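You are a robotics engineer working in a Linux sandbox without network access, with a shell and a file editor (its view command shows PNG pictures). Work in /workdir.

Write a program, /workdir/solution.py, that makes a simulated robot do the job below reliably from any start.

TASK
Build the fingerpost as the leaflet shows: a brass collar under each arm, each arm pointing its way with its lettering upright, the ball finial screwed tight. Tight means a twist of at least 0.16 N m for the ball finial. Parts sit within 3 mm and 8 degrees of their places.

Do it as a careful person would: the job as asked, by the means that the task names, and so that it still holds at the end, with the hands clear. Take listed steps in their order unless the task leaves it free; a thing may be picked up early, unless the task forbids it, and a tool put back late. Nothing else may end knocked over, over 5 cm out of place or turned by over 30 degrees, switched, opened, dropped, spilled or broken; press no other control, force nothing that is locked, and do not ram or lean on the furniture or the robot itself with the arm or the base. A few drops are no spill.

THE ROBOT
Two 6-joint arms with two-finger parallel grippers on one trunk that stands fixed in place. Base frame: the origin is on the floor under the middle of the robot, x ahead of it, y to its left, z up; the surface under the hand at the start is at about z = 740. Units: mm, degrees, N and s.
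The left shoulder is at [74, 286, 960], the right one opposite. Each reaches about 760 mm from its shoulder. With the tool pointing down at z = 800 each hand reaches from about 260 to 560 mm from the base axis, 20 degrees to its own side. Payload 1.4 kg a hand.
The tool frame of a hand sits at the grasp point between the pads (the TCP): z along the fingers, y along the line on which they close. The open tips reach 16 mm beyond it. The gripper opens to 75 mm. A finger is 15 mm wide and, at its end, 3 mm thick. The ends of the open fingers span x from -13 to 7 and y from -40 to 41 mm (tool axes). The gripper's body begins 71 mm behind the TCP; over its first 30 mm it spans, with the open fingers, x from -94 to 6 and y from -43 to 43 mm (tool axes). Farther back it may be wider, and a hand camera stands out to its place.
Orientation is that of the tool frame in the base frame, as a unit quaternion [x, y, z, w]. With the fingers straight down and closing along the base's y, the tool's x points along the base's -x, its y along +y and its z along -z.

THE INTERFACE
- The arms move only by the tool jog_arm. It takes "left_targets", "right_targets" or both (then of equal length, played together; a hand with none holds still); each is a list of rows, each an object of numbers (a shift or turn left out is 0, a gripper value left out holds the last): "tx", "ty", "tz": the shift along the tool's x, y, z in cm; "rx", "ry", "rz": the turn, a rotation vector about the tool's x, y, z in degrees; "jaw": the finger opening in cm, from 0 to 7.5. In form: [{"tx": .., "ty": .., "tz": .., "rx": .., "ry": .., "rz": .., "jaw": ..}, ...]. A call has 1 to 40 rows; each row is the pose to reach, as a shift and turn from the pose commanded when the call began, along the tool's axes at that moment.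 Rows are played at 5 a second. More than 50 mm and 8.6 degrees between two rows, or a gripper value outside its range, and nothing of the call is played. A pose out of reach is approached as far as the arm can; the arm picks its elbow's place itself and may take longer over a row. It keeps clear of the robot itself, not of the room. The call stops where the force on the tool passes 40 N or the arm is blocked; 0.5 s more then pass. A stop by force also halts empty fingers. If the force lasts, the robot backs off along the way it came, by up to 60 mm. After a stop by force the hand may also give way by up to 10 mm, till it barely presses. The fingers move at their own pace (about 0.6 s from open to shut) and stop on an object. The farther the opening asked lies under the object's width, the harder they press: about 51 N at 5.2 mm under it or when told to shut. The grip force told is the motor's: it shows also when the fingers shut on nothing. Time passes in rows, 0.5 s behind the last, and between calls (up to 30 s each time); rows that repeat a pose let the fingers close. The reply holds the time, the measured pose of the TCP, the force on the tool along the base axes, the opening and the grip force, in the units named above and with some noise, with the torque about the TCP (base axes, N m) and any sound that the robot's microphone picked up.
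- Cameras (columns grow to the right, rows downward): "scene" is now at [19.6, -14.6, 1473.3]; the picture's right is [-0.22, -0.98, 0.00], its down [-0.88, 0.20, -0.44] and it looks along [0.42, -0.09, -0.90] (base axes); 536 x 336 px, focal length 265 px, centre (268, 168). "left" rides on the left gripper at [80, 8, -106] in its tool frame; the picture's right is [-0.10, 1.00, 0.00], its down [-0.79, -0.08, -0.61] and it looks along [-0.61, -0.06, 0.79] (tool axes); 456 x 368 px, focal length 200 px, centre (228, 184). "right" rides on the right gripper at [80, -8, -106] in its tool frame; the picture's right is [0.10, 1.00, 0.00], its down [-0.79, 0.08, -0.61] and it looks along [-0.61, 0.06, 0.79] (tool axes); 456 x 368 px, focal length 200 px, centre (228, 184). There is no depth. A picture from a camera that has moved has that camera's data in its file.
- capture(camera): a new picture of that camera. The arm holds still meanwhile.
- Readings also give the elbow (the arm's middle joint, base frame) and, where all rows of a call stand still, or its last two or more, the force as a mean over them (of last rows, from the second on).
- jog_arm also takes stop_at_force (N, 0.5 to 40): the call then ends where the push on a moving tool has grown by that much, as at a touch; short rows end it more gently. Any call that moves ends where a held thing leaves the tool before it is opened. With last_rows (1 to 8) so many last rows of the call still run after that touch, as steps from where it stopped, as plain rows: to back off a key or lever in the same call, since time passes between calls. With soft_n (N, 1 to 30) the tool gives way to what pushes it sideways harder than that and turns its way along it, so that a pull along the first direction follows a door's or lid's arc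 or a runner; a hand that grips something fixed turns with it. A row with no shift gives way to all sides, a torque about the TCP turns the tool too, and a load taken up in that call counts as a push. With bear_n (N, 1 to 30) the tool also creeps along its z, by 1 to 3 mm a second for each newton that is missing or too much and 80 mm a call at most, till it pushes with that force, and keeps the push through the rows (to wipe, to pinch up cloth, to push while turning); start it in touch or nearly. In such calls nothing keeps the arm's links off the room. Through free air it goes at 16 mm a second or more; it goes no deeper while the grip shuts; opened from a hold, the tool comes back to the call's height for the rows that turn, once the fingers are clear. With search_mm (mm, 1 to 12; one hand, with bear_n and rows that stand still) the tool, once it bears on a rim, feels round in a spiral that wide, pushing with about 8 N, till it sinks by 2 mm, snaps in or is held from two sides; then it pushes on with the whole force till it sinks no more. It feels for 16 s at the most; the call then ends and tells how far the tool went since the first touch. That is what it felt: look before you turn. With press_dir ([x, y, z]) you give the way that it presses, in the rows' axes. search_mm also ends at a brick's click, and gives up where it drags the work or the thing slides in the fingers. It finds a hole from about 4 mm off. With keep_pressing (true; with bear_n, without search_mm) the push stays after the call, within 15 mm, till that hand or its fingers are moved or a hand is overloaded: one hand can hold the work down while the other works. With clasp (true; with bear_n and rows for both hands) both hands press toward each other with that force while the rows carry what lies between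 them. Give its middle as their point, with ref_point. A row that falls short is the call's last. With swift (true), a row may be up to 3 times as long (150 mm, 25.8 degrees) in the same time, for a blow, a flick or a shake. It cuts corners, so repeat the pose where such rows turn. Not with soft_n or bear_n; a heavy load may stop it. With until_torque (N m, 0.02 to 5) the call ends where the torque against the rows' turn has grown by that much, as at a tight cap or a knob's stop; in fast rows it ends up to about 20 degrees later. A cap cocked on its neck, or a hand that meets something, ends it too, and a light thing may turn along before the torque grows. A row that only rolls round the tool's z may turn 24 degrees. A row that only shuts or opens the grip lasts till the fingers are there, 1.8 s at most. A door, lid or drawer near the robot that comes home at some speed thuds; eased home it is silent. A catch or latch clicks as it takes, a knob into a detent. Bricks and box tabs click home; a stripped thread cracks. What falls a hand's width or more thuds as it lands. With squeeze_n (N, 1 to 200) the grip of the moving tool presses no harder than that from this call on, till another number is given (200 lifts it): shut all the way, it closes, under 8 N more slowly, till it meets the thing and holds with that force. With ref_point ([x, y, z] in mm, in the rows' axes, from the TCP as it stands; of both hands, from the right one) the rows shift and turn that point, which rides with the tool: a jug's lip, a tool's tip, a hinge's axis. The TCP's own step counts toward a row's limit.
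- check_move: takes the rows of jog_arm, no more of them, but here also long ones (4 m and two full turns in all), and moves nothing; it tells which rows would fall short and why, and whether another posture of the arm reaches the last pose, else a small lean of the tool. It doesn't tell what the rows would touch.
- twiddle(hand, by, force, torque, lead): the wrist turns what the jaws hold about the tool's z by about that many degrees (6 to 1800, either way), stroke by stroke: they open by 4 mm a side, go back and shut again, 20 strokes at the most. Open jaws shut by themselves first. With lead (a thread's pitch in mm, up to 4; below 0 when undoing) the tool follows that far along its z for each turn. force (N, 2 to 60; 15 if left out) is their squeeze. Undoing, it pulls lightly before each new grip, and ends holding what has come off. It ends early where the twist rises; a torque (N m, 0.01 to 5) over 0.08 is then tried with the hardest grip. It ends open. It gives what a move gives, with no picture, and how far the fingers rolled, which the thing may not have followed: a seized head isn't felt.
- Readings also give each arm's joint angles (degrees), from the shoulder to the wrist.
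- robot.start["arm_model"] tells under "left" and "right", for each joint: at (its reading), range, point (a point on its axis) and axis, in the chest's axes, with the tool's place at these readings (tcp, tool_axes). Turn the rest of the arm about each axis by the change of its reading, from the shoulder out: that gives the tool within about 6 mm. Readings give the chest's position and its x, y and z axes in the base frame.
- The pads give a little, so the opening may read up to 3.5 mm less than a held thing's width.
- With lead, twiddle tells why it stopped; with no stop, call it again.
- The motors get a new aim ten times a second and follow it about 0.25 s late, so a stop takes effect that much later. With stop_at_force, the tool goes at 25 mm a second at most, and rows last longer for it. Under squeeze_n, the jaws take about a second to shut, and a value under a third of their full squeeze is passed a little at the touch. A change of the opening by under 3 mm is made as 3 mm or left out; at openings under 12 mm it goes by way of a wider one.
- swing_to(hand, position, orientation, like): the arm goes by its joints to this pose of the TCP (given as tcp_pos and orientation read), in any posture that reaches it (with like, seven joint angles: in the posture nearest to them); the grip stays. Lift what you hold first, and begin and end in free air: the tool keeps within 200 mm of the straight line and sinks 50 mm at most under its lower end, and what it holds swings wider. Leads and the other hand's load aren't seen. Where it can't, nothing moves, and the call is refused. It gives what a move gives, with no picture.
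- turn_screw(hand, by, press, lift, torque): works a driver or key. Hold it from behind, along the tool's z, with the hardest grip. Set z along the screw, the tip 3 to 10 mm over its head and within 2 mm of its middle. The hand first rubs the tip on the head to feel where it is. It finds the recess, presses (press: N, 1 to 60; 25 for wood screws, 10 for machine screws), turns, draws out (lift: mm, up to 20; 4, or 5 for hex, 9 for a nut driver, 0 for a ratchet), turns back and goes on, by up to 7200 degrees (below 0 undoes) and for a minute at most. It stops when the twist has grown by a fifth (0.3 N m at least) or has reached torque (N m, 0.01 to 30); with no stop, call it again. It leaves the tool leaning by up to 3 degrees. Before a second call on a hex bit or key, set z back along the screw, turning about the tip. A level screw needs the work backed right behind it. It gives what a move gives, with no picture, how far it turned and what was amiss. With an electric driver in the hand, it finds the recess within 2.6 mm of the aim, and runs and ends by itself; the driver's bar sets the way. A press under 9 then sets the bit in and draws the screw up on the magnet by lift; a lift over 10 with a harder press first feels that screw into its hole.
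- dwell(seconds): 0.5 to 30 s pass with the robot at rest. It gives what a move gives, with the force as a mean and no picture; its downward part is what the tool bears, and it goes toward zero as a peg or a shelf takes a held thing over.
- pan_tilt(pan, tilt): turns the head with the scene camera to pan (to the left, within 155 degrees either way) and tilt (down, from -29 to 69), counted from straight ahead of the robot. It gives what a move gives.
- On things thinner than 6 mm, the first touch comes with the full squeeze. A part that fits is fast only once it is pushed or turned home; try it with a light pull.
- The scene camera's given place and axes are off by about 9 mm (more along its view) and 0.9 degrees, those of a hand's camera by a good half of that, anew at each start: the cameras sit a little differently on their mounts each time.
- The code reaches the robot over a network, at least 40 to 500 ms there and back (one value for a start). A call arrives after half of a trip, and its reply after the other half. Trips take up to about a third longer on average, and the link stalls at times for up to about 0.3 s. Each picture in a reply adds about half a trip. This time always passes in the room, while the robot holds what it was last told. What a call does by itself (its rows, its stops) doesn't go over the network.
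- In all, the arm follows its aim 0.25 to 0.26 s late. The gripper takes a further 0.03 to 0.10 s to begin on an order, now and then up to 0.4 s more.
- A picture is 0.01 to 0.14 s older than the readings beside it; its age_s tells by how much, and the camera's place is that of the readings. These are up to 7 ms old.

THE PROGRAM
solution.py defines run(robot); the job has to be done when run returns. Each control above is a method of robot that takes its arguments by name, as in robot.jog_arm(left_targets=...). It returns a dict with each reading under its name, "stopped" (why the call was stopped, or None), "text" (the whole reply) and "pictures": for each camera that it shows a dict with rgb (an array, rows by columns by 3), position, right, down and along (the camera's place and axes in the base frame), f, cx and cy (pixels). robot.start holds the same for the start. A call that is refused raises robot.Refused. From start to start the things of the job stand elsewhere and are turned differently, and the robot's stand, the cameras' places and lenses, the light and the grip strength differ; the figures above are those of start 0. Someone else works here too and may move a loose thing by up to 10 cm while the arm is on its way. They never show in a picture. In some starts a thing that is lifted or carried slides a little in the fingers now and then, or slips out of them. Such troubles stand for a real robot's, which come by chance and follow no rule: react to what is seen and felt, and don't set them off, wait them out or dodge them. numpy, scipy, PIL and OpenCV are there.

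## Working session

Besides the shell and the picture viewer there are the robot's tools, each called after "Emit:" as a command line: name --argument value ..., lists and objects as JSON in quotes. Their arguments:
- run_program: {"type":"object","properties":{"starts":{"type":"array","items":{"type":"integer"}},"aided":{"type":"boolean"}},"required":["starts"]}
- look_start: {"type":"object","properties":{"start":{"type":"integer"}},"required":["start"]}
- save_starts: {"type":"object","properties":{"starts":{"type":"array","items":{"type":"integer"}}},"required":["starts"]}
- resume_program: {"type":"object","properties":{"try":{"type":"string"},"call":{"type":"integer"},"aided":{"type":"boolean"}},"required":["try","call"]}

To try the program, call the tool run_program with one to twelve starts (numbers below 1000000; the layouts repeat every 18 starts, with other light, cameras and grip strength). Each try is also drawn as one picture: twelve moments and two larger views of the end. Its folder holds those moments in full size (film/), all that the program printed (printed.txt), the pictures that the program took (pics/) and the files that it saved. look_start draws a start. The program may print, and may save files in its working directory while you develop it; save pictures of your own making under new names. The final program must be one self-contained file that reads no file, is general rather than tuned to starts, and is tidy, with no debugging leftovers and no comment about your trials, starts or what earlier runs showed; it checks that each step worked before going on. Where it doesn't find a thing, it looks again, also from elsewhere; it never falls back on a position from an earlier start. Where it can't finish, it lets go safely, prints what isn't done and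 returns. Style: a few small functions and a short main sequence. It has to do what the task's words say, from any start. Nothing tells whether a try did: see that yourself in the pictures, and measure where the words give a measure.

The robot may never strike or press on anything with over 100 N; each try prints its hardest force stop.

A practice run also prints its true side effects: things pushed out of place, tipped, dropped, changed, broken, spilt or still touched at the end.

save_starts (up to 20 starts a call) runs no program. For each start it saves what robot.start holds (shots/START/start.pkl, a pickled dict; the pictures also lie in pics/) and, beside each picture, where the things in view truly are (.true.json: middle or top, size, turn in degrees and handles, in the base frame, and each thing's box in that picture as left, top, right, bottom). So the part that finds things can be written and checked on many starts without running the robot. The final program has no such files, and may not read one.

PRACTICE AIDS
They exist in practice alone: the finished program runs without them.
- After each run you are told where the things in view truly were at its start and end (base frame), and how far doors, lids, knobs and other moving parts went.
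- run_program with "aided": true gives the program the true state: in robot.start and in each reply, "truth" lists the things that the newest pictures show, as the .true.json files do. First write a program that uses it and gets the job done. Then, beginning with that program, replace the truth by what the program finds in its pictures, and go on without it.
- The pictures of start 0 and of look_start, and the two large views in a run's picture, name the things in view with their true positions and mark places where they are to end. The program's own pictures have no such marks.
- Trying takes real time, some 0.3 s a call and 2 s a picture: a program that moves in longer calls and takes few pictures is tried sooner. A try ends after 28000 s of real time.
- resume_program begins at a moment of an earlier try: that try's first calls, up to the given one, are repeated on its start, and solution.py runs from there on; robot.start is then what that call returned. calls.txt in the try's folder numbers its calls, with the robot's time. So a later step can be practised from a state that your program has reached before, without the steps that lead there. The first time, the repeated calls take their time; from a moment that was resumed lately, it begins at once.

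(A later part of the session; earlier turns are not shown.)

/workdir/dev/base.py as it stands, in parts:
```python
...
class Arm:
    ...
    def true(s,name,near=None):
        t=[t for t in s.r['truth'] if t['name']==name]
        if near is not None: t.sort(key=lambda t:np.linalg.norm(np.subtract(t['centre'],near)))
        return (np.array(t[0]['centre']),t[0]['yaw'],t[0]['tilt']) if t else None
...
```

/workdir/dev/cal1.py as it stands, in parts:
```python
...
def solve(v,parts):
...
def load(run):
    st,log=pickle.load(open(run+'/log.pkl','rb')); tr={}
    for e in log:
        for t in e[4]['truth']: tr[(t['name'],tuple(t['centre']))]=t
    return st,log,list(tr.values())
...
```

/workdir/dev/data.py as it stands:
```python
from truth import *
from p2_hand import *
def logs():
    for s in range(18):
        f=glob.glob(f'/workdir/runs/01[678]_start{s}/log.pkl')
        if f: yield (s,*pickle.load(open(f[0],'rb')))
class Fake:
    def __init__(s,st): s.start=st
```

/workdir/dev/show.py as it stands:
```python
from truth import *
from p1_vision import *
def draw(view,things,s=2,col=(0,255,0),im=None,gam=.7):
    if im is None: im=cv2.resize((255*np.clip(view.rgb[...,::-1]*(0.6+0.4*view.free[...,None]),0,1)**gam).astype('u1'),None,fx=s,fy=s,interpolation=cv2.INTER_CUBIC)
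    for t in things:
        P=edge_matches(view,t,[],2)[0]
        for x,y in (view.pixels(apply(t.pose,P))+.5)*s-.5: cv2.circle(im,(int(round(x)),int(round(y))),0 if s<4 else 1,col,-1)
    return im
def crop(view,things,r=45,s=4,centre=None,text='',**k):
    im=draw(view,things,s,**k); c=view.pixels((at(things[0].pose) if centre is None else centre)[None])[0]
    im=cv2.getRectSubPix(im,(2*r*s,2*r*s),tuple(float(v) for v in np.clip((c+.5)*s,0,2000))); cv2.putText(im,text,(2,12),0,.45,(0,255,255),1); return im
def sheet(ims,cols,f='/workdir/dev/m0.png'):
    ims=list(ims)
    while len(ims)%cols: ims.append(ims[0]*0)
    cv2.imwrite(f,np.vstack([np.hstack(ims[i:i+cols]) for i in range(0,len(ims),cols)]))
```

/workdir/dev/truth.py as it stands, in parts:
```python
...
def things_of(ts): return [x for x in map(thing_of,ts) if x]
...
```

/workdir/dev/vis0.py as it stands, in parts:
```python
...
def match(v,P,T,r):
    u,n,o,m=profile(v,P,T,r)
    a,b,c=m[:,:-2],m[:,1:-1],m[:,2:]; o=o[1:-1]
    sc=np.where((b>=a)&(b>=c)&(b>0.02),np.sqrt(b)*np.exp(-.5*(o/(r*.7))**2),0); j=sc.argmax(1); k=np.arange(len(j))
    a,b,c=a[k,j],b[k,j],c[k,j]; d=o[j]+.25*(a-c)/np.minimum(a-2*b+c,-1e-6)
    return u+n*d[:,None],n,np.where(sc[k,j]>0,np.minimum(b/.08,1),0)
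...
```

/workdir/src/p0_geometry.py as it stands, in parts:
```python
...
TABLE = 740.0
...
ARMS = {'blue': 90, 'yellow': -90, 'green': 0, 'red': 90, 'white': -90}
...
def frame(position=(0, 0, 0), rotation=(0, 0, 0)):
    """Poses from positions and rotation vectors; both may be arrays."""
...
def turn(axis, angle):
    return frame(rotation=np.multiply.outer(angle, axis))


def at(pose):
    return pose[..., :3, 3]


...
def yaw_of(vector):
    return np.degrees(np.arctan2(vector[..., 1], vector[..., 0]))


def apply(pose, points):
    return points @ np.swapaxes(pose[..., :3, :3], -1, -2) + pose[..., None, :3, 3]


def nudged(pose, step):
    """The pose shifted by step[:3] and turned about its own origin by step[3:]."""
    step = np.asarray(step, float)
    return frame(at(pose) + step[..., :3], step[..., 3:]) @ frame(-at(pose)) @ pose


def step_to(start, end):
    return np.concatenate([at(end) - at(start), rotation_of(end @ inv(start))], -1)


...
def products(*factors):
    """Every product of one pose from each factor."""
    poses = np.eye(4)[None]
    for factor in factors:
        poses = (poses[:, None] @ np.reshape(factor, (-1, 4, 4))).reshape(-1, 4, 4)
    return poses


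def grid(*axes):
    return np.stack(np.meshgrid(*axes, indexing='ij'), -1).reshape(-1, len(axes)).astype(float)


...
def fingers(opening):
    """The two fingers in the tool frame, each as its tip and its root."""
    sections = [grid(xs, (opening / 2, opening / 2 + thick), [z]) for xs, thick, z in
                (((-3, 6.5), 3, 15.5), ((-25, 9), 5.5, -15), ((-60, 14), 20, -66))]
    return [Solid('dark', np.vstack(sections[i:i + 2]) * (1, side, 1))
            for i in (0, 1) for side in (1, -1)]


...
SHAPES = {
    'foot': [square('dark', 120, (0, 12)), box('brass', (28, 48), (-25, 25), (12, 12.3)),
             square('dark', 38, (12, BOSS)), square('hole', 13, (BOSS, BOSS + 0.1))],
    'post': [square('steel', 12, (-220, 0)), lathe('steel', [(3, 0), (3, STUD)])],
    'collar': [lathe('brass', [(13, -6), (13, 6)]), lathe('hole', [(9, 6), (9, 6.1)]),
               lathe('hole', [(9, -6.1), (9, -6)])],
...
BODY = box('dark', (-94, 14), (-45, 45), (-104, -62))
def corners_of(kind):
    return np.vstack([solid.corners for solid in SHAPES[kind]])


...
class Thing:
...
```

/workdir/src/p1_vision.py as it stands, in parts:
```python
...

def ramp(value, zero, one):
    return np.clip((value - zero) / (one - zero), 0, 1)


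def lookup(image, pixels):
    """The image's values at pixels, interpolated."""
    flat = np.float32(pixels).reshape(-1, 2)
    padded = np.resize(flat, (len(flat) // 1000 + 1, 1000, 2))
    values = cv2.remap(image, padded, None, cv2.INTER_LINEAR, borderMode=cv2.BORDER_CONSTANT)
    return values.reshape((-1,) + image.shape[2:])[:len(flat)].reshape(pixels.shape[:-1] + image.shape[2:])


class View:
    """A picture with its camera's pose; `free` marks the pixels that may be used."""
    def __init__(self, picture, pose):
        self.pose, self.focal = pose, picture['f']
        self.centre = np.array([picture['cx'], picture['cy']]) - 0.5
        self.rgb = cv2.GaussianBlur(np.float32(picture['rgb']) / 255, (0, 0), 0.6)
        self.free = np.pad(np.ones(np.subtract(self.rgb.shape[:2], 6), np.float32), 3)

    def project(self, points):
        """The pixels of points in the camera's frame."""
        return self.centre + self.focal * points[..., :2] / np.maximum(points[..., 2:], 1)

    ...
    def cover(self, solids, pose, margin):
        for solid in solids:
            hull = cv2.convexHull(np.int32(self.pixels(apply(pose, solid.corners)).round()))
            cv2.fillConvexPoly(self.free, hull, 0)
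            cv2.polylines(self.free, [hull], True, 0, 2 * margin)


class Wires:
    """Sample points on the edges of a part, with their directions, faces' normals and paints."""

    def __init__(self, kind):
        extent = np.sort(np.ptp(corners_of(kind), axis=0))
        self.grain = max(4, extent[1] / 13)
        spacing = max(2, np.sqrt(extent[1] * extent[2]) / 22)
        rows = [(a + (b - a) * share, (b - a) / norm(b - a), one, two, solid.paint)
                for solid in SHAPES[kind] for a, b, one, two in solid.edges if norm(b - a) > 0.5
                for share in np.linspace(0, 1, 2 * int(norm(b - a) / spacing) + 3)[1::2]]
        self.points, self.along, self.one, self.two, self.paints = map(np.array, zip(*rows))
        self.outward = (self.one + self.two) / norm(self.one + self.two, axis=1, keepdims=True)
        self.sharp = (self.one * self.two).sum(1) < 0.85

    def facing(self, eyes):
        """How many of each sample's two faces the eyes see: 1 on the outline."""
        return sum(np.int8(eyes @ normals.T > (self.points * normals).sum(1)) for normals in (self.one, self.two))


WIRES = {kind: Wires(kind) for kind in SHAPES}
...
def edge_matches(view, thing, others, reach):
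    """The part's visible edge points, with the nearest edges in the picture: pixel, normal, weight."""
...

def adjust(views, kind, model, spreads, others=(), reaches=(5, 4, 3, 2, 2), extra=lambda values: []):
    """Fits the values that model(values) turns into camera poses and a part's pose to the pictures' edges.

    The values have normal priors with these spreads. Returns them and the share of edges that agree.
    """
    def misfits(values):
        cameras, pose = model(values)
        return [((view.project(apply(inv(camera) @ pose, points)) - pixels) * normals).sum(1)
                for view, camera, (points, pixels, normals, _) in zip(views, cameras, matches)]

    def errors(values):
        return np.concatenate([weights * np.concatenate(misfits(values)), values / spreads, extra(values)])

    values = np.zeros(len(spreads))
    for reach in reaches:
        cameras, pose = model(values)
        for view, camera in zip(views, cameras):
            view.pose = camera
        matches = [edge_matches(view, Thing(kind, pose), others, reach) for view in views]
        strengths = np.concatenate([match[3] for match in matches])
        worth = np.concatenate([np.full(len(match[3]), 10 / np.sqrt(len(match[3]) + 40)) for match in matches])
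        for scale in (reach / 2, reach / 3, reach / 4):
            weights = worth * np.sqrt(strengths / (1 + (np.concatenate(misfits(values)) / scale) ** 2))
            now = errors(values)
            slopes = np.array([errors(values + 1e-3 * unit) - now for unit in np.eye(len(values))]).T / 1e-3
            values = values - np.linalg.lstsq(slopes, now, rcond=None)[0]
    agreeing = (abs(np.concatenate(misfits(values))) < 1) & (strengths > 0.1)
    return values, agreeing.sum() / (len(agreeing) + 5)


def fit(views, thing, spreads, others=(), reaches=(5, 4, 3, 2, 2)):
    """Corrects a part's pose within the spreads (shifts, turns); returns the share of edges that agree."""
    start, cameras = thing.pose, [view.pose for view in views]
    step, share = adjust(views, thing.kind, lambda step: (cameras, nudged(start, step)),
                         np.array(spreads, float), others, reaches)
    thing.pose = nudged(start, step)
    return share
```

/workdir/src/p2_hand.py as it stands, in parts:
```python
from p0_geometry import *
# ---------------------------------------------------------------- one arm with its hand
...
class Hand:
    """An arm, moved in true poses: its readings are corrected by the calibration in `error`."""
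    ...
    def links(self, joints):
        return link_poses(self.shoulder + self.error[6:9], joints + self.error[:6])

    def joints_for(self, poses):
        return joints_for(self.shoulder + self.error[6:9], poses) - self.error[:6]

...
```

```bash
cd /workdir/src; export OMP_NUM_THREADS=1
python - <<'E'
s=open('p1_vision.py').read()
s=s.replace('''def ramp(''','''# How a paint differs from its surroundings, as weights of log(red/green), log(green/blue), log(brightness).
TINTS = {'dark': (0, 0, -1.6), 'brass': (0, 2.2, 0), 'steel': (0, -4, 0), 'wood': (2, 3.5, 0), 'hole': (0, 0, 0),
         'white': (0, -2, 2), 'blue': (-0.8, -1.6, 0), 'yellow': (-1, 1.7, 0), 'green': (-2, 0.7, 0),
         'red': (1.5, -0.8, 0)}
# The ways that a loose part can lie: its turn, and its origin's height above what it lies on.
LYING = {'collar': [((0, 0, 0), 6)], 'finial': [((0, 81, 0), 16), ((0, 0, 0), 26)], 'post': [((0, 90, 0), 6)],
         **{colour: [((0, 0, 0), 13), ((90, 0, 0), 12)] for colour in ARMS}}
RANDOM = np.random.default_rng(0)


def ramp(''')
s=s.replace('''        self.free = np.pad(''','''        logs = np.log(self.rgb + 0.05)
        self.tints = np.dstack([-np.diff(logs), logs.max(2)])
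        self.free = np.pad(''')
s=s.replace('''(b - a) / norm(b - a), one, two, solid.paint)''','''(b - a) / norm(b - a), one, two, TINTS[solid.paint])''').replace('self.two, self.paints =','self.two, self.tints =').replace('normals and paints','normals and tints')
s=s.replace("        self.grain = max(4, extent[1] / 13)\n","        self.width, self.grain = extent[1], max(3.5, extent[1] / 13)\n")
s+='''

def likeness(view, kind, poses, depth):
    """For each pose, how well the part's outline parts its paints from their surroundings (up to 1)."""
    wires, seen = WIRES[kind], inv(view.pose) @ poses
    which, samples = np.nonzero((wires.facing(at(inv(seen))) == 1) & wires.tints.any(1))
    turns = np.float32(seen[:, :3, :3])[which]
    points = np.einsum('nij,nj->ni', turns, np.float32(wires.points)[samples]) + np.float32(at(seen))[which]
    outward = np.einsum('nij,nj->ni', turns, np.float32(depth * wires.outward)[samples])
    inside, outside = view.project(points - outward), view.project(points + outward)
    contrast = ((lookup(view.tints, inside) - lookup(view.tints, outside)) * wires.tints[samples]).sum(1)
    free = lookup(view.free, inside) * lookup(view.free, outside)
    return np.bincount(which, np.tanh(1.5 * contrast) * free) / np.bincount(which, 0.35 + 0.65 * free)


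def likeliest(view, kind, poses, spreads):
    """The best of the poses, improved by ever smaller random steps, and its likeness."""
    grain = WIRES[kind].grain
    for scale in (1, 0.6, 0.35, 0.2, 0):
        scores = np.concatenate([likeness(view, kind, some, grain * (0.6 + 0.4 * scale))
                                 for some in np.array_split(poses, 1 + len(poses) // 2000)])
        best = poses[np.argsort(-scores)[:12]]
        poses = nudged(best[:, None], RANDOM.normal(0, 1, (12, 40, 6)) * spreads * scale).reshape(-1, 4, 4)
    return scores.max(), best[0]


def search(view, kind, xs, ys, level):
    """The likeliest pose of a part lying at that level with its middle within these ranges."""
    wires, found = WIRES[kind], []
    xs, ys = np.arange(*xs, wires.grain), np.arange(*ys, wires.grain)
    pitch = min(30, 100 * wires.grain / np.ptp(corners_of(kind), axis=0).max() * 2)
    for rotation, height in LYING.get(kind, [((0, 0, 0), 0)]):
        lying = frame((0, 0, level + height), rotation)
        middle = Thing(kind, lying).middle
        pixels = view.pixels(grid(xs, ys, middle[2:])).reshape(len(xs), len(ys), 2)
        free, tint = lookup(view.free, pixels), np.float32(lookup(view.tints, pixels) @ wires.tints[0])
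        inner, outer = (cv2.GaussianBlur(tint * free, (0, 0), size) / (cv2.GaussianBlur(free, (0, 0), size) + 1e-3)
                        for size in np.array([0.25, 1]) * wires.width / wires.grain)
        places = grid(xs, ys, [0])[np.argsort(np.ravel((outer - inner) * free))[:300]]
        yaws = turn(Z, np.arange(0, 360, 360 if kind == 'collar' else pitch))
        poses = products(frame(places), yaws, frame(-middle * (1, 1, 0)), lying)
        found.append(likeliest(view, kind, poses, np.array([wires.grain, wires.grain, 0, 0, 0, pitch]) / 2))
    return max(found, key=lambda result: result[0])
'''
open('p1_vision.py','w').write(s)
E
cd ../dev; cat > t.py <<'E'
from data import *
from show import *
import time
cams=pickle.load(open('scenecams.pkl','rb')); ims=[]
for s,st,log in logs():
    cap=log[0][3]; p=cap['pictures']['scene']; v=View(p,cams[s]); T=things_of(cap['truth'] if isinstance(cap['truth'],list) else cap['truth']['things'])
    F=[]; out=[]; t0=time.time()
    for k in ['leaflet','foot',*ARMS,'post','finial']+['collar']*6+['tray']*2:
        if k=='tray' and F[-1].kind!='tray': v=View(p,cams[s])
        sc,pose=search(v,k,(200,900),(-620,620),TABLE+{'post':12,'leaflet':0,'tray':0,'foot':0}.get(k,2)); t=Thing(k,pose); F.append(t); v.cover(SHAPES[k],pose,1)
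        c=[u for u in T if u.kind==k]
        if c:
            u=min(c,key=lambda u:norm(u.middle-t.middle)); ax=2 if k in('post','finial') else 0
            a=(yaw_of(u.pose[:3,ax])-yaw_of(t.pose[:3,ax])+180)%360-180
            out.append('%s %.2f %d%s'%(k[:3],sc,norm(u.middle-t.middle),'' if k=='collar' or abs(a)<8 else '/%d'%a)+('S' if k in ARMS and pose[2,2]<.5 else ''))
        else: out.append('%s %.2f'%(k[:3],sc))
    print(s,'%.0fs'%(time.time()-t0),' | '.join(out),flush=True)
    ims.append(draw(View(p,cams[s]),F,2)[150:600,150:950])
sheet(ims[:9],3)
E
python t.py
```

```text
0 23s lea 0.72 | foo 0.80 1 | blu 0.61 3 | yel 0.67 3 | gre 0.50 2 | red 0.59 3 | whi 0.46 7 | pos 0.51 2/-179 | fin 0.57 2 | col 0.69 2 | col 0.68 2 | col 0.63 2 | col 0.53 2 | col 0.51 2 | col 0.31 173 | tra 0.41 5/179 | tra 0.41 7/179
1 25s lea 0.67 | foo 0.78 2 | blu 0.57 4 | yel 0.62 4 | gre 0.47 3 | red 0.59 4 | whi 0.56 3 | pos 0.45 2/-179 | fin 0.61 5/-91 | col 0.54 3 | col 0.52 2 | col 0.48 3 | col 0.47 2 | col 0.46 3 | col 0.26 202 | tra 0.40 4/179 | tra 0.40 7/179
2 18s lea 0.76 | foo 0.75 1 | blu 0.52 3 | yel 0.60 3 | gre 0.43 2 | red 0.53 3 | whi 0.41 8 | pos 0.44 2/179 | fin 0.59 2/-90 | col 0.56 3 | col 0.46 2 | col 0.46 2 | col 0.40 3 | col 0.39 2 | col 0.28 171 | tra 0.41 6 | tra 0.40 6
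3 22s lea 0.56 | foo 0.72 1 | blu 0.47 3 | yel 0.53 5 | gre 0.39 3 | red 0.51 3 | whi 0.57 3 | pos 0.38 2/-179 | fin 0.47 3/-92 | col 0.43 3 | col 0.38 3 | col 0.33 5 | col 0.28 203 | col 0.39 2 | col 0.27 5 | tra 0.41 5/-179 | tra 0.38 5/179
4 20s lea 0.66 | foo 0.75 0 | blu 0.59 3 | yel 0.66 4 | gre 0.54 2 | red 0.60 3 | whi 0.40 11/-9 | pos 0.48 3/179 | fin 0.63 3/-90 | col 0.64 3 | col 0.61 3 | col 0.59 3 | col 0.52 2 | col 0.49 2 | col 0.31 201 | tra 0.44 7 | tra 0.41 8
5 21s lea 0.70 | foo 0.73 1 | blu 0.51 4 | yel 0.62 4 | gre 0.46 3 | red 0.54 4 | whi 0.41 9 | pos 0.46 1/179 | fin 0.59 6 | col 0.50 2 | col 0.51 2 | col 0.48 2 | col 0.35 4 | col 0.48 2 | col 0.29 198 | tra 0.41 7 | tra 0.38 4
6 23s lea 0.65 | foo 0.71 0 | blu 0.44 5 | yel 0.54 5 | gre 0.38 2 | red 0.47 4 | whi 0.38 13/-9 | pos 0.38 4/-179 | fin 0.36 10/113 | col 0.26 156 | col 0.27 2 | col 0.34 2 | col 0.24 186 | col 0.31 2 | col 0.30 2 | tra 0.40 9 | tra 0.37 7
7 25s lea 0.67 | foo 0.83 2 | blu 0.57 3 | yel 0.66 4 | gre 0.52 2 | red 0.59 3 | whi 0.40 11/-8 | pos 0.50 1/-179 | fin 0.64 2/-90 | col 0.64 2 | col 0.64 2 | col 0.61 2 | col 0.50 3 | col 0.48 2 | col 0.31 279 | tra 0.43 8 | tra 0.41 6/-179
9 24s lea 0.67 | foo 0.82 1 | blu 0.53 3 | yel 0.61 5 | gre 0.48 2 | red 0.53 4 | whi 0.39 13/-11 | pos 0.45 4/179 | fin 0.52 4/-81 | col 0.55 3 | col 0.52 2 | col 0.52 3 | col 0.44 2 | col 0.44 3 | col 0.32 203 | tra 0.41 9 | tra 0.41 7
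10 23s lea 0.74 | foo 0.76 2 | blu 0.58 2 | yel 0.63 3 | gre 0.48 3 | red 0.58 3 | whi 0.44 3 | pos 0.46 1/-179 | fin 0.59 5/-91 | col 0.62 2 | col 0.57 2 | col 0.56 2 | col 0.52 2 | col 0.50 2 | col 0.32 201 | tra 0.42 7/179 | tra 0.42 6/179
11 22s lea 0.65 | foo 0.79 1 | blu 0.51 3 | yel 0.57 5 | gre 0.44 2 | red 0.53 4 | whi 0.38 12/-10 | pos 0.45 4/-179 | fin 0.55 3/-100 | col 0.47 3 | col 0.41 2 | col 0.38 2 | col 0.46 2 | col 0.29 205 | col 0.40 2 | tra 0.41 7 | tra 0.41 8/-179
12 22s lea 0.66 | foo 0.80 2 | blu 0.55 4 | yel 0.63 4 | gre 0.54 3 | red 0.57 4 | whi 0.46 3 | pos 0.47 2/-179 | fin 0.55 5/-86 | col 0.58 3 | col 0.54 3 | col 0.52 3 | col 0.46 4 | col 0.43 4 | col 0.34 304 | tra 0.43 3/179 | tra 0.42 7
13 17s lea 0.67 | foo 0.80 3 | blu 0.60 3 | yel 0.66 5 | gre 0.59 1S | red 0.61 4 | whi 0.42 12/-11 | pos 0.52 2/-179 | fin 0.62 2/-39 | col 0.65 2 | col 0.63 2 | col 0.62 2 | col 0.58 2 | col 0.55 3 | col 0.37 322 | tra 0.45 5 | tra 0.43 7
14 23s lea 0.62 | foo 0.81 1 | blu 0.55 5 | yel 0.63 5 | gre 0.49 3 | red 0.56 4 | whi 0.41 3 | pos 0.41 2/179 | fin 0.62 2/-98 | col 0.53 2 | col 0.52 2 | col 0.47 2 | col 0.42 2 | col 0.42 2 | col 0.37 353 | tra 0.41 5 | tra 0.41 7/179
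15 22s lea 0.68 | foo 0.70 1 | blu 0.49 5 | yel 0.57 3 | gre 0.42 2S | red 0.51 4 | whi 0.38 9 | pos 0.42 1/-179 | fin 0.49 3/-79 | col 0.42 2 | col 0.38 3 | col 0.31 287 | col 0.42 2 | col 0.26 201 | col 0.45 2 | tra 0.41 5 | tra 0.40 7/179
16 24s lea 0.60 | foo 0.77 0 | blu 0.61 4 | yel 0.69 5 | gre 0.54 3 | red 0.61 4 | whi 0.48 3 | pos 0.51 0/179 | fin 0.63 3/-88 | col 0.67 2 | col 0.60 2 | col 0.57 2 | col 0.53 2 | col 0.52 2 | col 0.43 301 | tra 0.44 6/179 | tra 0.42 9
17 22s lea 0.68 | foo 0.77 1 | blu 0.50 2 | yel 0.58 3 | gre 0.42 3 | red 0.50 2 | whi 0.41 8 | pos 0.45 2/-179 | fin 0.55 3/-89 | col 0.50 3 | col 0.45 3 | col 0.44 2 | col 0.43 4 | col 0.38 4 | col 0.25 176 | tra 0.41 4/179 | tra 0.41 6/179
```

```bash
cd /workdir/src; export OMP_NUM_THREADS=1
python - <<'E'
s=open('p1_vision.py').read()
a=s.index('def adjust('); b=s.index('def likeness(')
s=s[:a]+'''def fit(views, thing, spreads, others=(), reaches=(4, 3, 2, 2)):
    """Fits a part to the pictures' edges, within the spreads of its shift and turn.

    Returns the share of its edges that agree with the pictures.
    """
    def misfits(step):
        pose = nudged(start, step)
        return np.concatenate([((view.pixels(apply(pose, points)) - pixels) * normals).sum(1)
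                               for view, (points, pixels, normals, _) in zip(views, matches)])

    start, step, prior = thing.pose, np.zeros(6), 1 / np.array(spreads, float) ** 2
    for reach in reaches:
        matches = [edge_matches(view, thing, others, reach) for view in views]
        strengths = np.concatenate([match[3] for match in matches])
        worth = np.concatenate([match[3] * 100 / (len(match[3]) + 40) for match in matches])
        for scale in (reach / 2, reach / 3, reach / 4):
            now = misfits(step)
            slopes = np.array([misfits(step + unit / 100) - now for unit in np.eye(6)]) * 100
            weighted = slopes * worth / (1 + (now / scale) ** 2)
            step = step - np.linalg.solve(weighted @ slopes.T + np.diag(prior), weighted @ now + prior * step)
        thing.pose = nudged(start, step)
    return np.sum((abs(misfits(step)) < 1) & (strengths > 0.1)) / (len(strengths) + 5)


'''+s[b:]
a=s.index('def likeness('); b=s.index('def likeliest(')
s=s[:a]+'''def likeness(view, kind, poses, depth=3, detail=150):
    """For each pose, how well the part's outline parts its paints from their surroundings (up to 1)."""
    wires, seen = WIRES[kind], inv(view.pose) @ poses
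    outline = (wires.facing(at(inv(seen))) == 1) & wires.tints.any(1)
    stride = 1 + outline[0].sum() // detail
    which, samples = (index[::stride] for index in np.nonzero(outline))
    turns = seen[which, :3, :3]
    points = np.einsum('nij,nj->ni', turns, wires.points[samples]) + at(seen)[which]
    outward = np.einsum('nij,nj->ni', turns, depth * wires.outward[samples])
    inside, outside = view.project(points - outward), view.project(points + outward)
    contrast = ((lookup(view.tints, inside) - lookup(view.tints, outside)) * wires.tints[samples]).sum(1)
    free = lookup(view.free, inside) * lookup(view.free, outside)
    merit, ways = np.tanh(1.5 * contrast) * free, np.exp(1j * np.radians(yaw_of(outside - inside)))
    total, east, north, count = (np.bincount(which, values) for values in
                                 (merit, merit * ways.real, merit * ways.imag, 0.35 + 0.65 * free))
    return (total - 0.6 * np.hypot(east, north)) / count


'''+s[b:]
s=s.replace("likeness(view, kind, some, grain * (0.6 + 0.4 * scale))","likeness(view, kind, some, grain * (0.6 + 0.4 * scale), 200 - 160 * scale)")
s=s.replace("outline[0].sum() // detail","int(outline[0].sum() / detail)")
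open('p1_vision.py','w').write(s)
E
cd ../dev; sed -i "s/{'post':12,'leaflet':0,'tray':0,'foot':0}.get(k,2)/{'post':12,'leaflet':0,'tray':0,'foot':0}.get(k,3)/" t.py; cp t.py tscene.py; python tscene.py
```

```text
0 12s lea 0.62 | foo 0.77 1 | blu 0.56 3 | yel 0.61 2 | gre 0.44 5 | red 0.54 3 | whi 0.35 5 | pos 0.50 2 | fin 0.56 1 | col 0.68 3 | col 0.66 3 | col 0.60 2 | col 0.45 3 | col 0.47 2 | col 0.24 172 | tra 0.37 6/179 | tra 0.36 3
1 9s lea 0.57 | foo 0.75 2 | blu 0.52 3 | yel 0.57 4 | gre 0.43 2 | red 0.56 3 | whi 0.44 3 | pos 0.44 3/-179 | fin 0.58 7/-97 | col 0.53 3 | col 0.49 4 | col 0.46 4 | col 0.45 3 | col 0.45 4 | col 0.20 233 | tra 0.39 0 | tra 0.38 7/179
2 10s lea 0.71 | foo 0.71 2 | blu 0.49 4 | yel 0.54 2 | gre 0.38 3 | red 0.51 3 | whi 0.31 6 | pos 0.43 1/179 | fin 0.59 1/-89 | col 0.54 4 | col 0.45 3 | col 0.45 3 | col 0.38 5 | col 0.36 5 | col 0.23 169 | tra 0.38 4 | tra 0.38 4/178
3 7s lea 0.50 | foo 0.67 2 | blu 0.44 3 | yel 0.46 4 | gre 0.38 4 | red 0.47 3 | whi 0.50 2 | pos 0.36 2/179 | fin 0.46 3/-90 | col 0.43 3 | col 0.37 3 | col 0.33 7 | col 0.27 6 | col 0.38 2 | col 0.26 440 | tra 0.39 1 | tra 0.37 3
4 7s lea 0.56 | foo 0.70 0 | blu 0.53 3 | yel 0.60 3 | gre 0.50 3 | red 0.56 3 | whi 0.30 10/-10 | pos 0.47 4 | fin 0.61 3/-90 | col 0.62 1 | col 0.59 1 | col 0.57 1 | col 0.49 3 | col 0.46 4 | col 0.26 199 | tra 0.40 6 | tra 0.38 6/179
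5 9s lea 0.63 | foo 0.72 2 | blu 0.48 4 | yel 0.56 3 | gre 0.45 4 | red 0.51 5 | whi 0.31 6 | pos 0.45 1/179 | fin 0.57 7/-11 | col 0.50 3 | col 0.49 3 | col 0.47 3 | col 0.47 3 | col 0.35 6 | col 0.23 196 | tra 0.38 5/-179 | tra 0.38 2
6 9s lea 0.56 | foo 0.68 0 | blu 0.43 5 | yel 0.47 4 | gre 0.38 3 | red 0.45 4 | whi 0.31 13/-13 | pos 0.36 2/-179 | fin 0.34 8/101 | col 0.27 1 | col 0.26 157 | col 0.34 1 | col 0.22 699 | col 0.30 1 | col 0.30 1 | tra 0.38 5 | tra 0.37 5/179
7 10s lea 0.64 | foo 0.79 2 | blu 0.50 3 | yel 0.61 3 | gre 0.46 3 | red 0.54 4 | whi 0.28 10/-9 | pos 0.49 2/-179 | fin 0.63 2/-88 | col 0.63 2 | col 0.62 1 | col 0.59 1 | col 0.45 5 | col 0.44 4 | col 0.28 276 | tra 0.39 6/179 | tra 0.35 7
9 10s lea 0.62 | foo 0.79 1 | blu 0.47 4 | yel 0.55 4 | gre 0.47 4 | red 0.49 4 | whi 0.29 11/-10 | pos 0.43 4/179 | fin 0.51 6/-78 | col 0.54 1 | col 0.51 1 | col 0.50 1 | col 0.43 4 | col 0.42 4 | col 0.25 200 | tra 0.38 5/178 | tra 0.38 6
10 9s lea 0.67 | foo 0.72 2 | blu 0.52 3 | yel 0.57 2 | gre 0.46 4 | red 0.54 3 | whi 0.31 415/-129S | pos 0.45 1/179 | fin 0.58 5/-89 | col 0.60 1 | col 0.55 1 | col 0.53 1 | col 0.48 4 | col 0.50 1 | col 0.24 199 | tra 0.39 4/178 | tra 0.39 6
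11 8s lea 0.59 | foo 0.75 2 | blu 0.47 4 | yel 0.52 4 | gre 0.42 3 | red 0.49 4 | whi 0.28 11/-11 | pos 0.44 1 | fin 0.53 5/-100 | col 0.46 5 | col 0.37 5 | col 0.45 3 | col 0.40 2 | col 0.24 156 | col 0.39 2 | tra 0.39 1 | tra 0.38 4/179
12 9s lea 0.61 | foo 0.75 2 | blu 0.50 4 | yel 0.57 3 | gre 0.49 3 | red 0.53 4 | whi 0.31 13/-14 | pos 0.46 1 | fin 0.54 6/-89 | col 0.56 4 | col 0.54 3 | col 0.50 5 | col 0.42 6 | col 0.37 6 | col 0.26 405 | tra 0.40 1 | tra 0.38 6/179
13 10s lea 0.60 | foo 0.76 3 | blu 0.54 3 | yel 0.60 4 | gre 0.53 4 | red 0.56 4 | whi 0.34 1025/-96S | pos 0.50 2/-179 | fin 0.60 2/-39 | col 0.62 2 | col 0.61 3 | col 0.59 3 | col 0.55 2 | col 0.52 5 | col 0.26 457 | tra 0.41 3 | tra 0.39 6/179
14 9s lea 0.55 | foo 0.77 2 | blu 0.49 5 | yel 0.58 4 | gre 0.45 4 | red 0.50 4 | whi 0.26 15/-15 | pos 0.40 3/179 | fin 0.60 1/-98 | col 0.52 2 | col 0.51 1 | col 0.47 2 | col 0.39 5 | col 0.39 2 | col 0.27 459 | tra 0.39 2 | tra 0.38 5/178
15 10s lea 0.63 | foo 0.70 1 | blu 0.46 5 | yel 0.51 3 | gre 0.38 2S | red 0.48 4 | whi 0.29 6 | pos 0.41 1/-179 | fin 0.47 4/-82 | col 0.41 1 | col 0.36 5 | col 0.41 1 | col 0.43 1 | col 0.24 285 | col 0.18 199 | tra 0.39 3 | tra 0.37 5/178
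16 7s lea 0.51 | foo 0.73 1 | blu 0.56 4 | yel 0.65 4 | gre 0.48 2 | red 0.56 4 | whi 0.32 5 | pos 0.50 4 | fin 0.61 2/-88 | col 0.64 1 | col 0.58 2 | col 0.53 2 | col 0.48 3 | col 0.47 5 | col 0.40 300 | tra 0.39 5 | tra 0.38 9/-179
17 7s lea 0.53 | foo 0.71 1 | blu 0.45 3 | yel 0.52 1 | gre 0.38 3 | red 0.47 3 | whi 0.34 7 | pos 0.44 2/-179 | fin 0.55 4/-89 | col 0.50 4 | col 0.44 4 | col 0.43 4 | col 0.41 6 | col 0.37 7 | col 0.19 187 | tra 0.39 0 | tra 0.40 4/179
```

```bash
cd /workdir/src; export OMP_NUM_THREADS=1
python - <<'E'
s=open('p2_hand.py').read()
s=s.replace("from p0_geometry import *","from p1_vision import *")
s=s.replace('''    def joints_for(self, poses):''','''    def camera(self, joints):
        return self.links(joints)[-1] @ self.mount @ frame(self.error[9:12], self.error[12:])

    def look(self):
        """A picture of the hand's camera, with the hand's own pixels covered."""
        view = View(self.robot.capture(camera=self.name)['pictures'][self.name], self.camera(self.joints))
        view.cover(fingers(self.opening) + [BODY], self.pose, 3 if self.error.any() else 16)
        return view

    def joints_for(self, poses):''')
open('p2_hand.py','w').write(s)
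E
cat > p3_calibrate.py <<'E'
from p2_hand import *
# ---------------------------------------------------------------- calibration

def fingertips(views):
    """The pixels of the open fingers' tips: the highest that stay dark while the hand moves."""
    shades = np.percentile([view.rgb.mean(2) / np.median(view.rgb[:130]) for view in views], 80, axis=0)
    tips = []
    for left in (130, 228):
        patch = shades[120:200, left:left + 100]
        dark = patch < (np.percentile(patch, 4) + np.median(patch[:25])) / 2
        _, labels, stats, _ = cv2.connectedComponentsWithStats(np.uint8(dark))
        rows, columns = np.nonzero(labels == 1 + stats[1:, cv2.CC_STAT_AREA].argmax())
        tips.append((left + columns[rows == rows.min()].mean(), 120 + rows.min()))
    return np.array(tips)


def solve_errors(hand, sightings, foot, spread):
    """Finds the errors of the readings, and the foot's place, from (joints, view, foot as seen) triples."""
    joints, views, seen = zip(*sightings)
    corners, start, tips = corners_of('foot'), foot.pose, fingertips(views)
    pixels = np.array([view.pixels(apply(pose, corners)) for view, pose in zip(views, seen)])
    spreads = np.repeat([1, 3, 1, 3, 8, 4, 0.6, spread, 0.01, spread / 4], [3, 1, 1, 1, 3, 3, 3, 2, 3, 1])

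    def misfits(values):
        hand.error, foot.pose = values[:15], nudged(start, values[15:])
        cameras = inv(hand.camera(np.array(joints)))
        fixed = apply(cameras[0] @ hand.links(joints[0])[-1], grid([6.5], (-39, 39), [15]))
        return np.concatenate([np.ravel(views[0].project(apply(cameras @ foot.pose, corners)) - pixels) / 1.5,
                               np.ravel(views[0].project(fixed) - tips), values / spreads])

    values = least_squares(misfits, np.zeros(21), loss='soft_l1').x
    return np.median(abs(misfits(values)[:pixels.size])) * 1.5
E
cd ../dev; cat > tcal.py <<'E'
from data import *
from show import *
from p3_calibrate import *
import time
class Rob(Fake):
    def capture(s,camera): return s.cap
def tr(cap): return things_of(cap['truth'] if isinstance(cap['truth'],list) else cap['truth']['things'])
def hands(st):
    r=Rob(st); return r,{n:Hand(r,n) for n in('left','right')}
if __name__=='__main__':
  out={}; ims=[]
  for s,st,log in logs():
    r,H=hands(st); T=tr(log[0][3]); true=[t for t in T if t.kind=='foot'][0]; foot=Thing('foot',nudged(true.pose,[8,-8,0,0,0,3]))
    for n,spread in(('right',15),('left',.5)):
        h=H[n]; S=[]; q=[]; t0=time.time()
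        for c,tag,rd,cap in log:
            if c==n and tag[0]=='cal':
                h.reading=rd; r.cap=cap; v=h.look()
                sc,p=likeliest(v,'foot',nudged(foot.pose,RANDOM.normal(0,1,(1500,6))*[18,18,8,0,0,4]),np.array([5,5,5,1.5,1.5,2]))
                t=Thing('foot',p); sh=fit([v],t,[10,10,10,5,5,5],reaches=(6,4,3,2,2)); q.append('%.2f/%.2f'%(sc,sh))
                if sh>.5: S.append((h.joints,v,t.pose))
                if s in(3,9) and n=='left': ims.append(draw(v,[t],1))
        e=solve_errors(h,S,foot,spread); out[s,n]=(h.error.copy(),foot.pose)
        print(s,n[0],'%.0fs'%(time.time()-t0),'res %.2f'%e,h.error,step_to(true.pose,foot.pose)[[0,1,5]],'min',min(q),min(x[5:] for x in q),flush=True)
  pickle.dump(out,open('cal2.pkl','wb')); sheet(ims,4)
E
python tcal.py
```

```text
0 r 2s res 0.31 [-0.1 -0.6  1.  -2.1 -0.4 -2.1  1.  -1.6  3.5  1.  -5.4  2.   0.9 -0.  -1.2] [ 4.5 -1.9  0.6] min 0.48/0.77 0.51
0 l 2s res 0.64 [-0.1  0.8 -0.1 -2.4  0.6  0.3 -0.9  1.1  5.3  5.1 -2.  -1.   0.  -0.3 -0.7] [ 4.5 -1.9  0.6] min 0.46/0.70 0.49
1 r 1s res 0.54 [-0.2 -0.1 -0.7  4.1  0.9  3.9  3.6 -0.6 -5.4 -1.5 -6.6  3.3 -0.4 -0.4 -0.6] [-10.1  -6.   -1.4] min 0.55/0.80 0.52
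1 l 2s res 0.29 [-1.7 -0.2  1.1 -0.7 -1.3  0.3 -2.3  1.5  2.8  4.3  0.5 -3.8  0.   0.2  0.1] [-10.1  -6.   -1.4] min 0.42/0.79 0.64
2 r 2s res 0.62 [-0.1 -1.4  1.8  0.4 -0.3  0.5  2.5 -1.5 -2.1 -2.3  6.1  0.9  0.3 -0.5  0.1] [-2.  -2.3 -1. ] min 0.41/0.75 0.59
2 l 2s res 0.48 [-1.2  1.1  0.1 -4.1 -0.2 -5.1 -8.8 13.   7.6 -0.8 -0.7  4.2 -0.4 -0.2 -0.1] [-2.  -2.3 -1. ] min 0.38/0.77 0.50
3 r 2s res 0.25 [-0.1  0.   1.  -0.7  2.2  0.5  1.1 -0.5  3.9 -2.5  2.6  5.2  0.2  2.1  0.4] [ 3.9 -6.1  2.3] min 0.53/0.50 0.49
3 l 2s res 0.43 [ 0.6 -0.5  1.9  0.2  0.7 -4.8  6.5 -3.7  2.8 -1.6  0.2 -4.9  0.7  0.2  0.1] [ 3.9 -6.1  2.3] min 0.56/0.53 0.53
4 r 2s res 0.58 [ -0.2   0.4   2.   -4.9   0.4  -5.4  -1.6  -1.4   7.9 -10.3   4.1   2.7  -0.5   5.5  -0.3] [14.  -2.9  7.1] min 0.27/0.75 0.40
4 l 2s res 0.28 [  7.2  -0.6   1.4   1.1  -0.3  -1.2   1.1 -51.8   0.3  -4.2   2.9  -0.6   0.7  -0.2  -0.4] [14.  -2.9  7.1] min 0.59/0.77 0.48
5 r 2s res 0.35 [-0.2  0.3  0.1  1.3 -0.   0.6  2.6 -1.4  3.1  2.4 -1.3  1.4  0.5 -0.5  0.1] [-2.6 -2.8 -0.8] min 0.61/0.79 0.58
5 l 2s res 0.56 [ 0.8 -0.2  1.   1.  -0.7  1.1  1.1 -6.3  1.8 -5.2 -3.8  1.6 -0.7 -1.2 -0.6] [-2.7 -2.8 -0.8] min 0.57/0.76 0.52
6 r 2s res 1.11 [-0.1  1.1 -1.5  3.4  0.8 -0.3  2.7 -1.   0.9 -1.7 -4.8  6.8 -1.1 -0.8  2.5] [-3.3 -4.3 -1.1] min 0.48/0.74 0.66
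6 l 2s res 0.81 [-2.2  0.5  1.3 -1.6  0.2  0.8 10.2 10.5  7.4 -3.1 -2.3 -0.4  1.4  0.4  0.1] [-3.3 -4.3 -1.1] min 0.48/0.77 0.51
7 r 2s res 0.69 [-0.3 -0.6  2.2 -0.7 -1.9  3.4  3.  -2.2  5.9  2.   5.1  9.2  0.2 -0.1 -0.3] [-5.4  0.7  0.1] min 0.42/0.88 0.47
7 l 2s res 0.47 [ 0.7 -0.2  2.8 -3.2  0.4 -1.4 -9.8 -2.9 17.8 -2.7 -9.6 -4.6 -0.2  0.2  0.4] [-5.4  0.8  0.1] min 0.52/0.59 0.59
9 r 2s res 0.48 [-0.3 -0.2  0.9  2.1 -0.6 -3.5  3.3 -1.5  0.  -7.2 -4.1  2.6 -0.3  1.5  0.4] [-7.4 -2.7  2. ] min 0.51/0.76 0.56
9 l 2s res 0.74 [  0.3  -0.7   2.   -2.3   0.    1.9 -12.6  -4.6   3.9   2.    2.2   3.1   0.6   0.4  -0.2] [-7.3 -2.6  2. ] min 0.46/0.74 0.48
10 r 1s res 0.58 [-0.3  0.2  0.6  1.5  0.9 -2.2  2.7 -0.7  4.2 -3.3 -5.9 -0.6  0.1  2.2  0.7] [-3.3 -5.5  1.8] min 0.59/0.75 0.57
10 l 2s res 0.36 [  2.7  -1.    1.8  -0.6   1.2  -4.1  -6.3 -15.6   2.6  -2.    1.9  -4.4   1.1  -0.1  -0.3] [-3.2 -5.5  1.7] min 0.59/0.74 0.61
11 r 1s res 0.25 [-0.2 -0.7  1.2 -0.5  0.3 -3.3  1.4 -1.  -0.7 -5.6  1.2  6.8 -0.1  1.4  0.3] [ 2.8 -4.4  2.4] min 0.49/0.78 0.65
11 l 1s res 0.39 [-0.4  0.1  0.4  1.4 -3.1 -1.6  6.4 -9.2  4.5 -0.3 -3.4  3.   0.4  1.9  0.3] [ 2.8 -4.3  2.4] min 0.56/0.66 0.53
12 r 1s res 0.45 [-0.6  0.4  1.   0.1 -2.1  1.3  2.5 -3.1  4.5 -2.4 -1.  -3.4 -0.4  0.5 -0.1] [-2.3  5.6  0.3] min 0.62/0.81 0.69
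12 l 1s res 0.47 [ -0.7  -0.2   1.7  -1.   -2.1   6.   -1.9  -2.    6.7   0.1  -1.5 -10.9   0.1   0.8  -0.1] [-2.3  5.6  0.3] min 0.44/0.76 0.55
13 r 1s res 0.59 [ 0.3 -0.5  2.8 -4.7  2.5 -4.7 -1.1  0.4 11.7  2.6  0.   4.4  0.4  1.3  0.6] [12.1 -9.3  1.2] min 0.28/0.53 0.53
13 l 1s res 0.41 [  1.6  -1.4   0.9  -0.8  -1.9   4.5   4.  -32.9  -5.1   2.    3.1   7.1   0.   -0.3  -0.1] [12.1 -9.2  1.2] min 0.47/0.72 0.56
14 r 1s res 0.52 [-0.3  0.5  1.4 -2.1 -0.4  1.3  1.1 -2.4  7.8 -2.3 -2.4  7.2  0.7  1.6  0.3] [4.  1.6 1.4] min 0.55/0.79 0.66
14 l 1s res 0.69 [-0.2  0.8  1.1 -2.3  0.6 -3.1  3.2  6.8 12.8 -2.5  4.   6.7  0.1  1.7 -0.1] [4.  1.6 1.4] min 0.30/0.94 0.51
15 r 2s res 0.47 [-0.5  0.4 -0.1  1.5 -1.  -0.   2.8 -1.8  3.4  2.3 -1.9 -0.9 -0.6  1.3 -0.5] [-4.  -1.4  2.7] min 0.51/0.81 0.53
15 l 2s res 0.35 [  0.3   0.3   0.1  -3.4  -0.5   0.6 -21.3  -5.7   4.5  -4.6  -5.6   4.5   0.6   1.9   0.1] [-4.  -1.4  2.7] min 0.33/0.78 0.36
16 r 2s res 1.68 [ -0.6  21.  -14.4   5.7 -10.1   0.8   4.3  -4.2  73.3  13.9 -16.1 -25.5  -9.8  -7.8 -10.1] [-22.1  17.8  -2.6] min 0.33/0.87 0.50
16 l 2s res 1.50 [ -2.4  -5.1   2.2  -1.5  -1.8  -0.8 -21.   32.7 -24.8   2.4   4.8  12.2   3.6  -0.2  -0.4] [-22.1  17.8  -2.6] min 0.41/0.77 0.54
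17 r 2s res 0.42 [-0.1 -0.2  1.4 -2.8  0.   0.4  0.2 -1.7  8.   1.5 -1.3  2.9  0.   0.7  0.2] [ 7.5 -1.8  0.6] min 0.41/0.84 0.62
17 l 2s res 0.68 [-0.5  0.   0.5  1.7  1.5 -1.4 21.5  8.  -0.9 -4.9  2.8 14.4  0.4  1.1 -0.3] [ 7.4 -1.9  0.7] min 0.41/0.75 0.61
```

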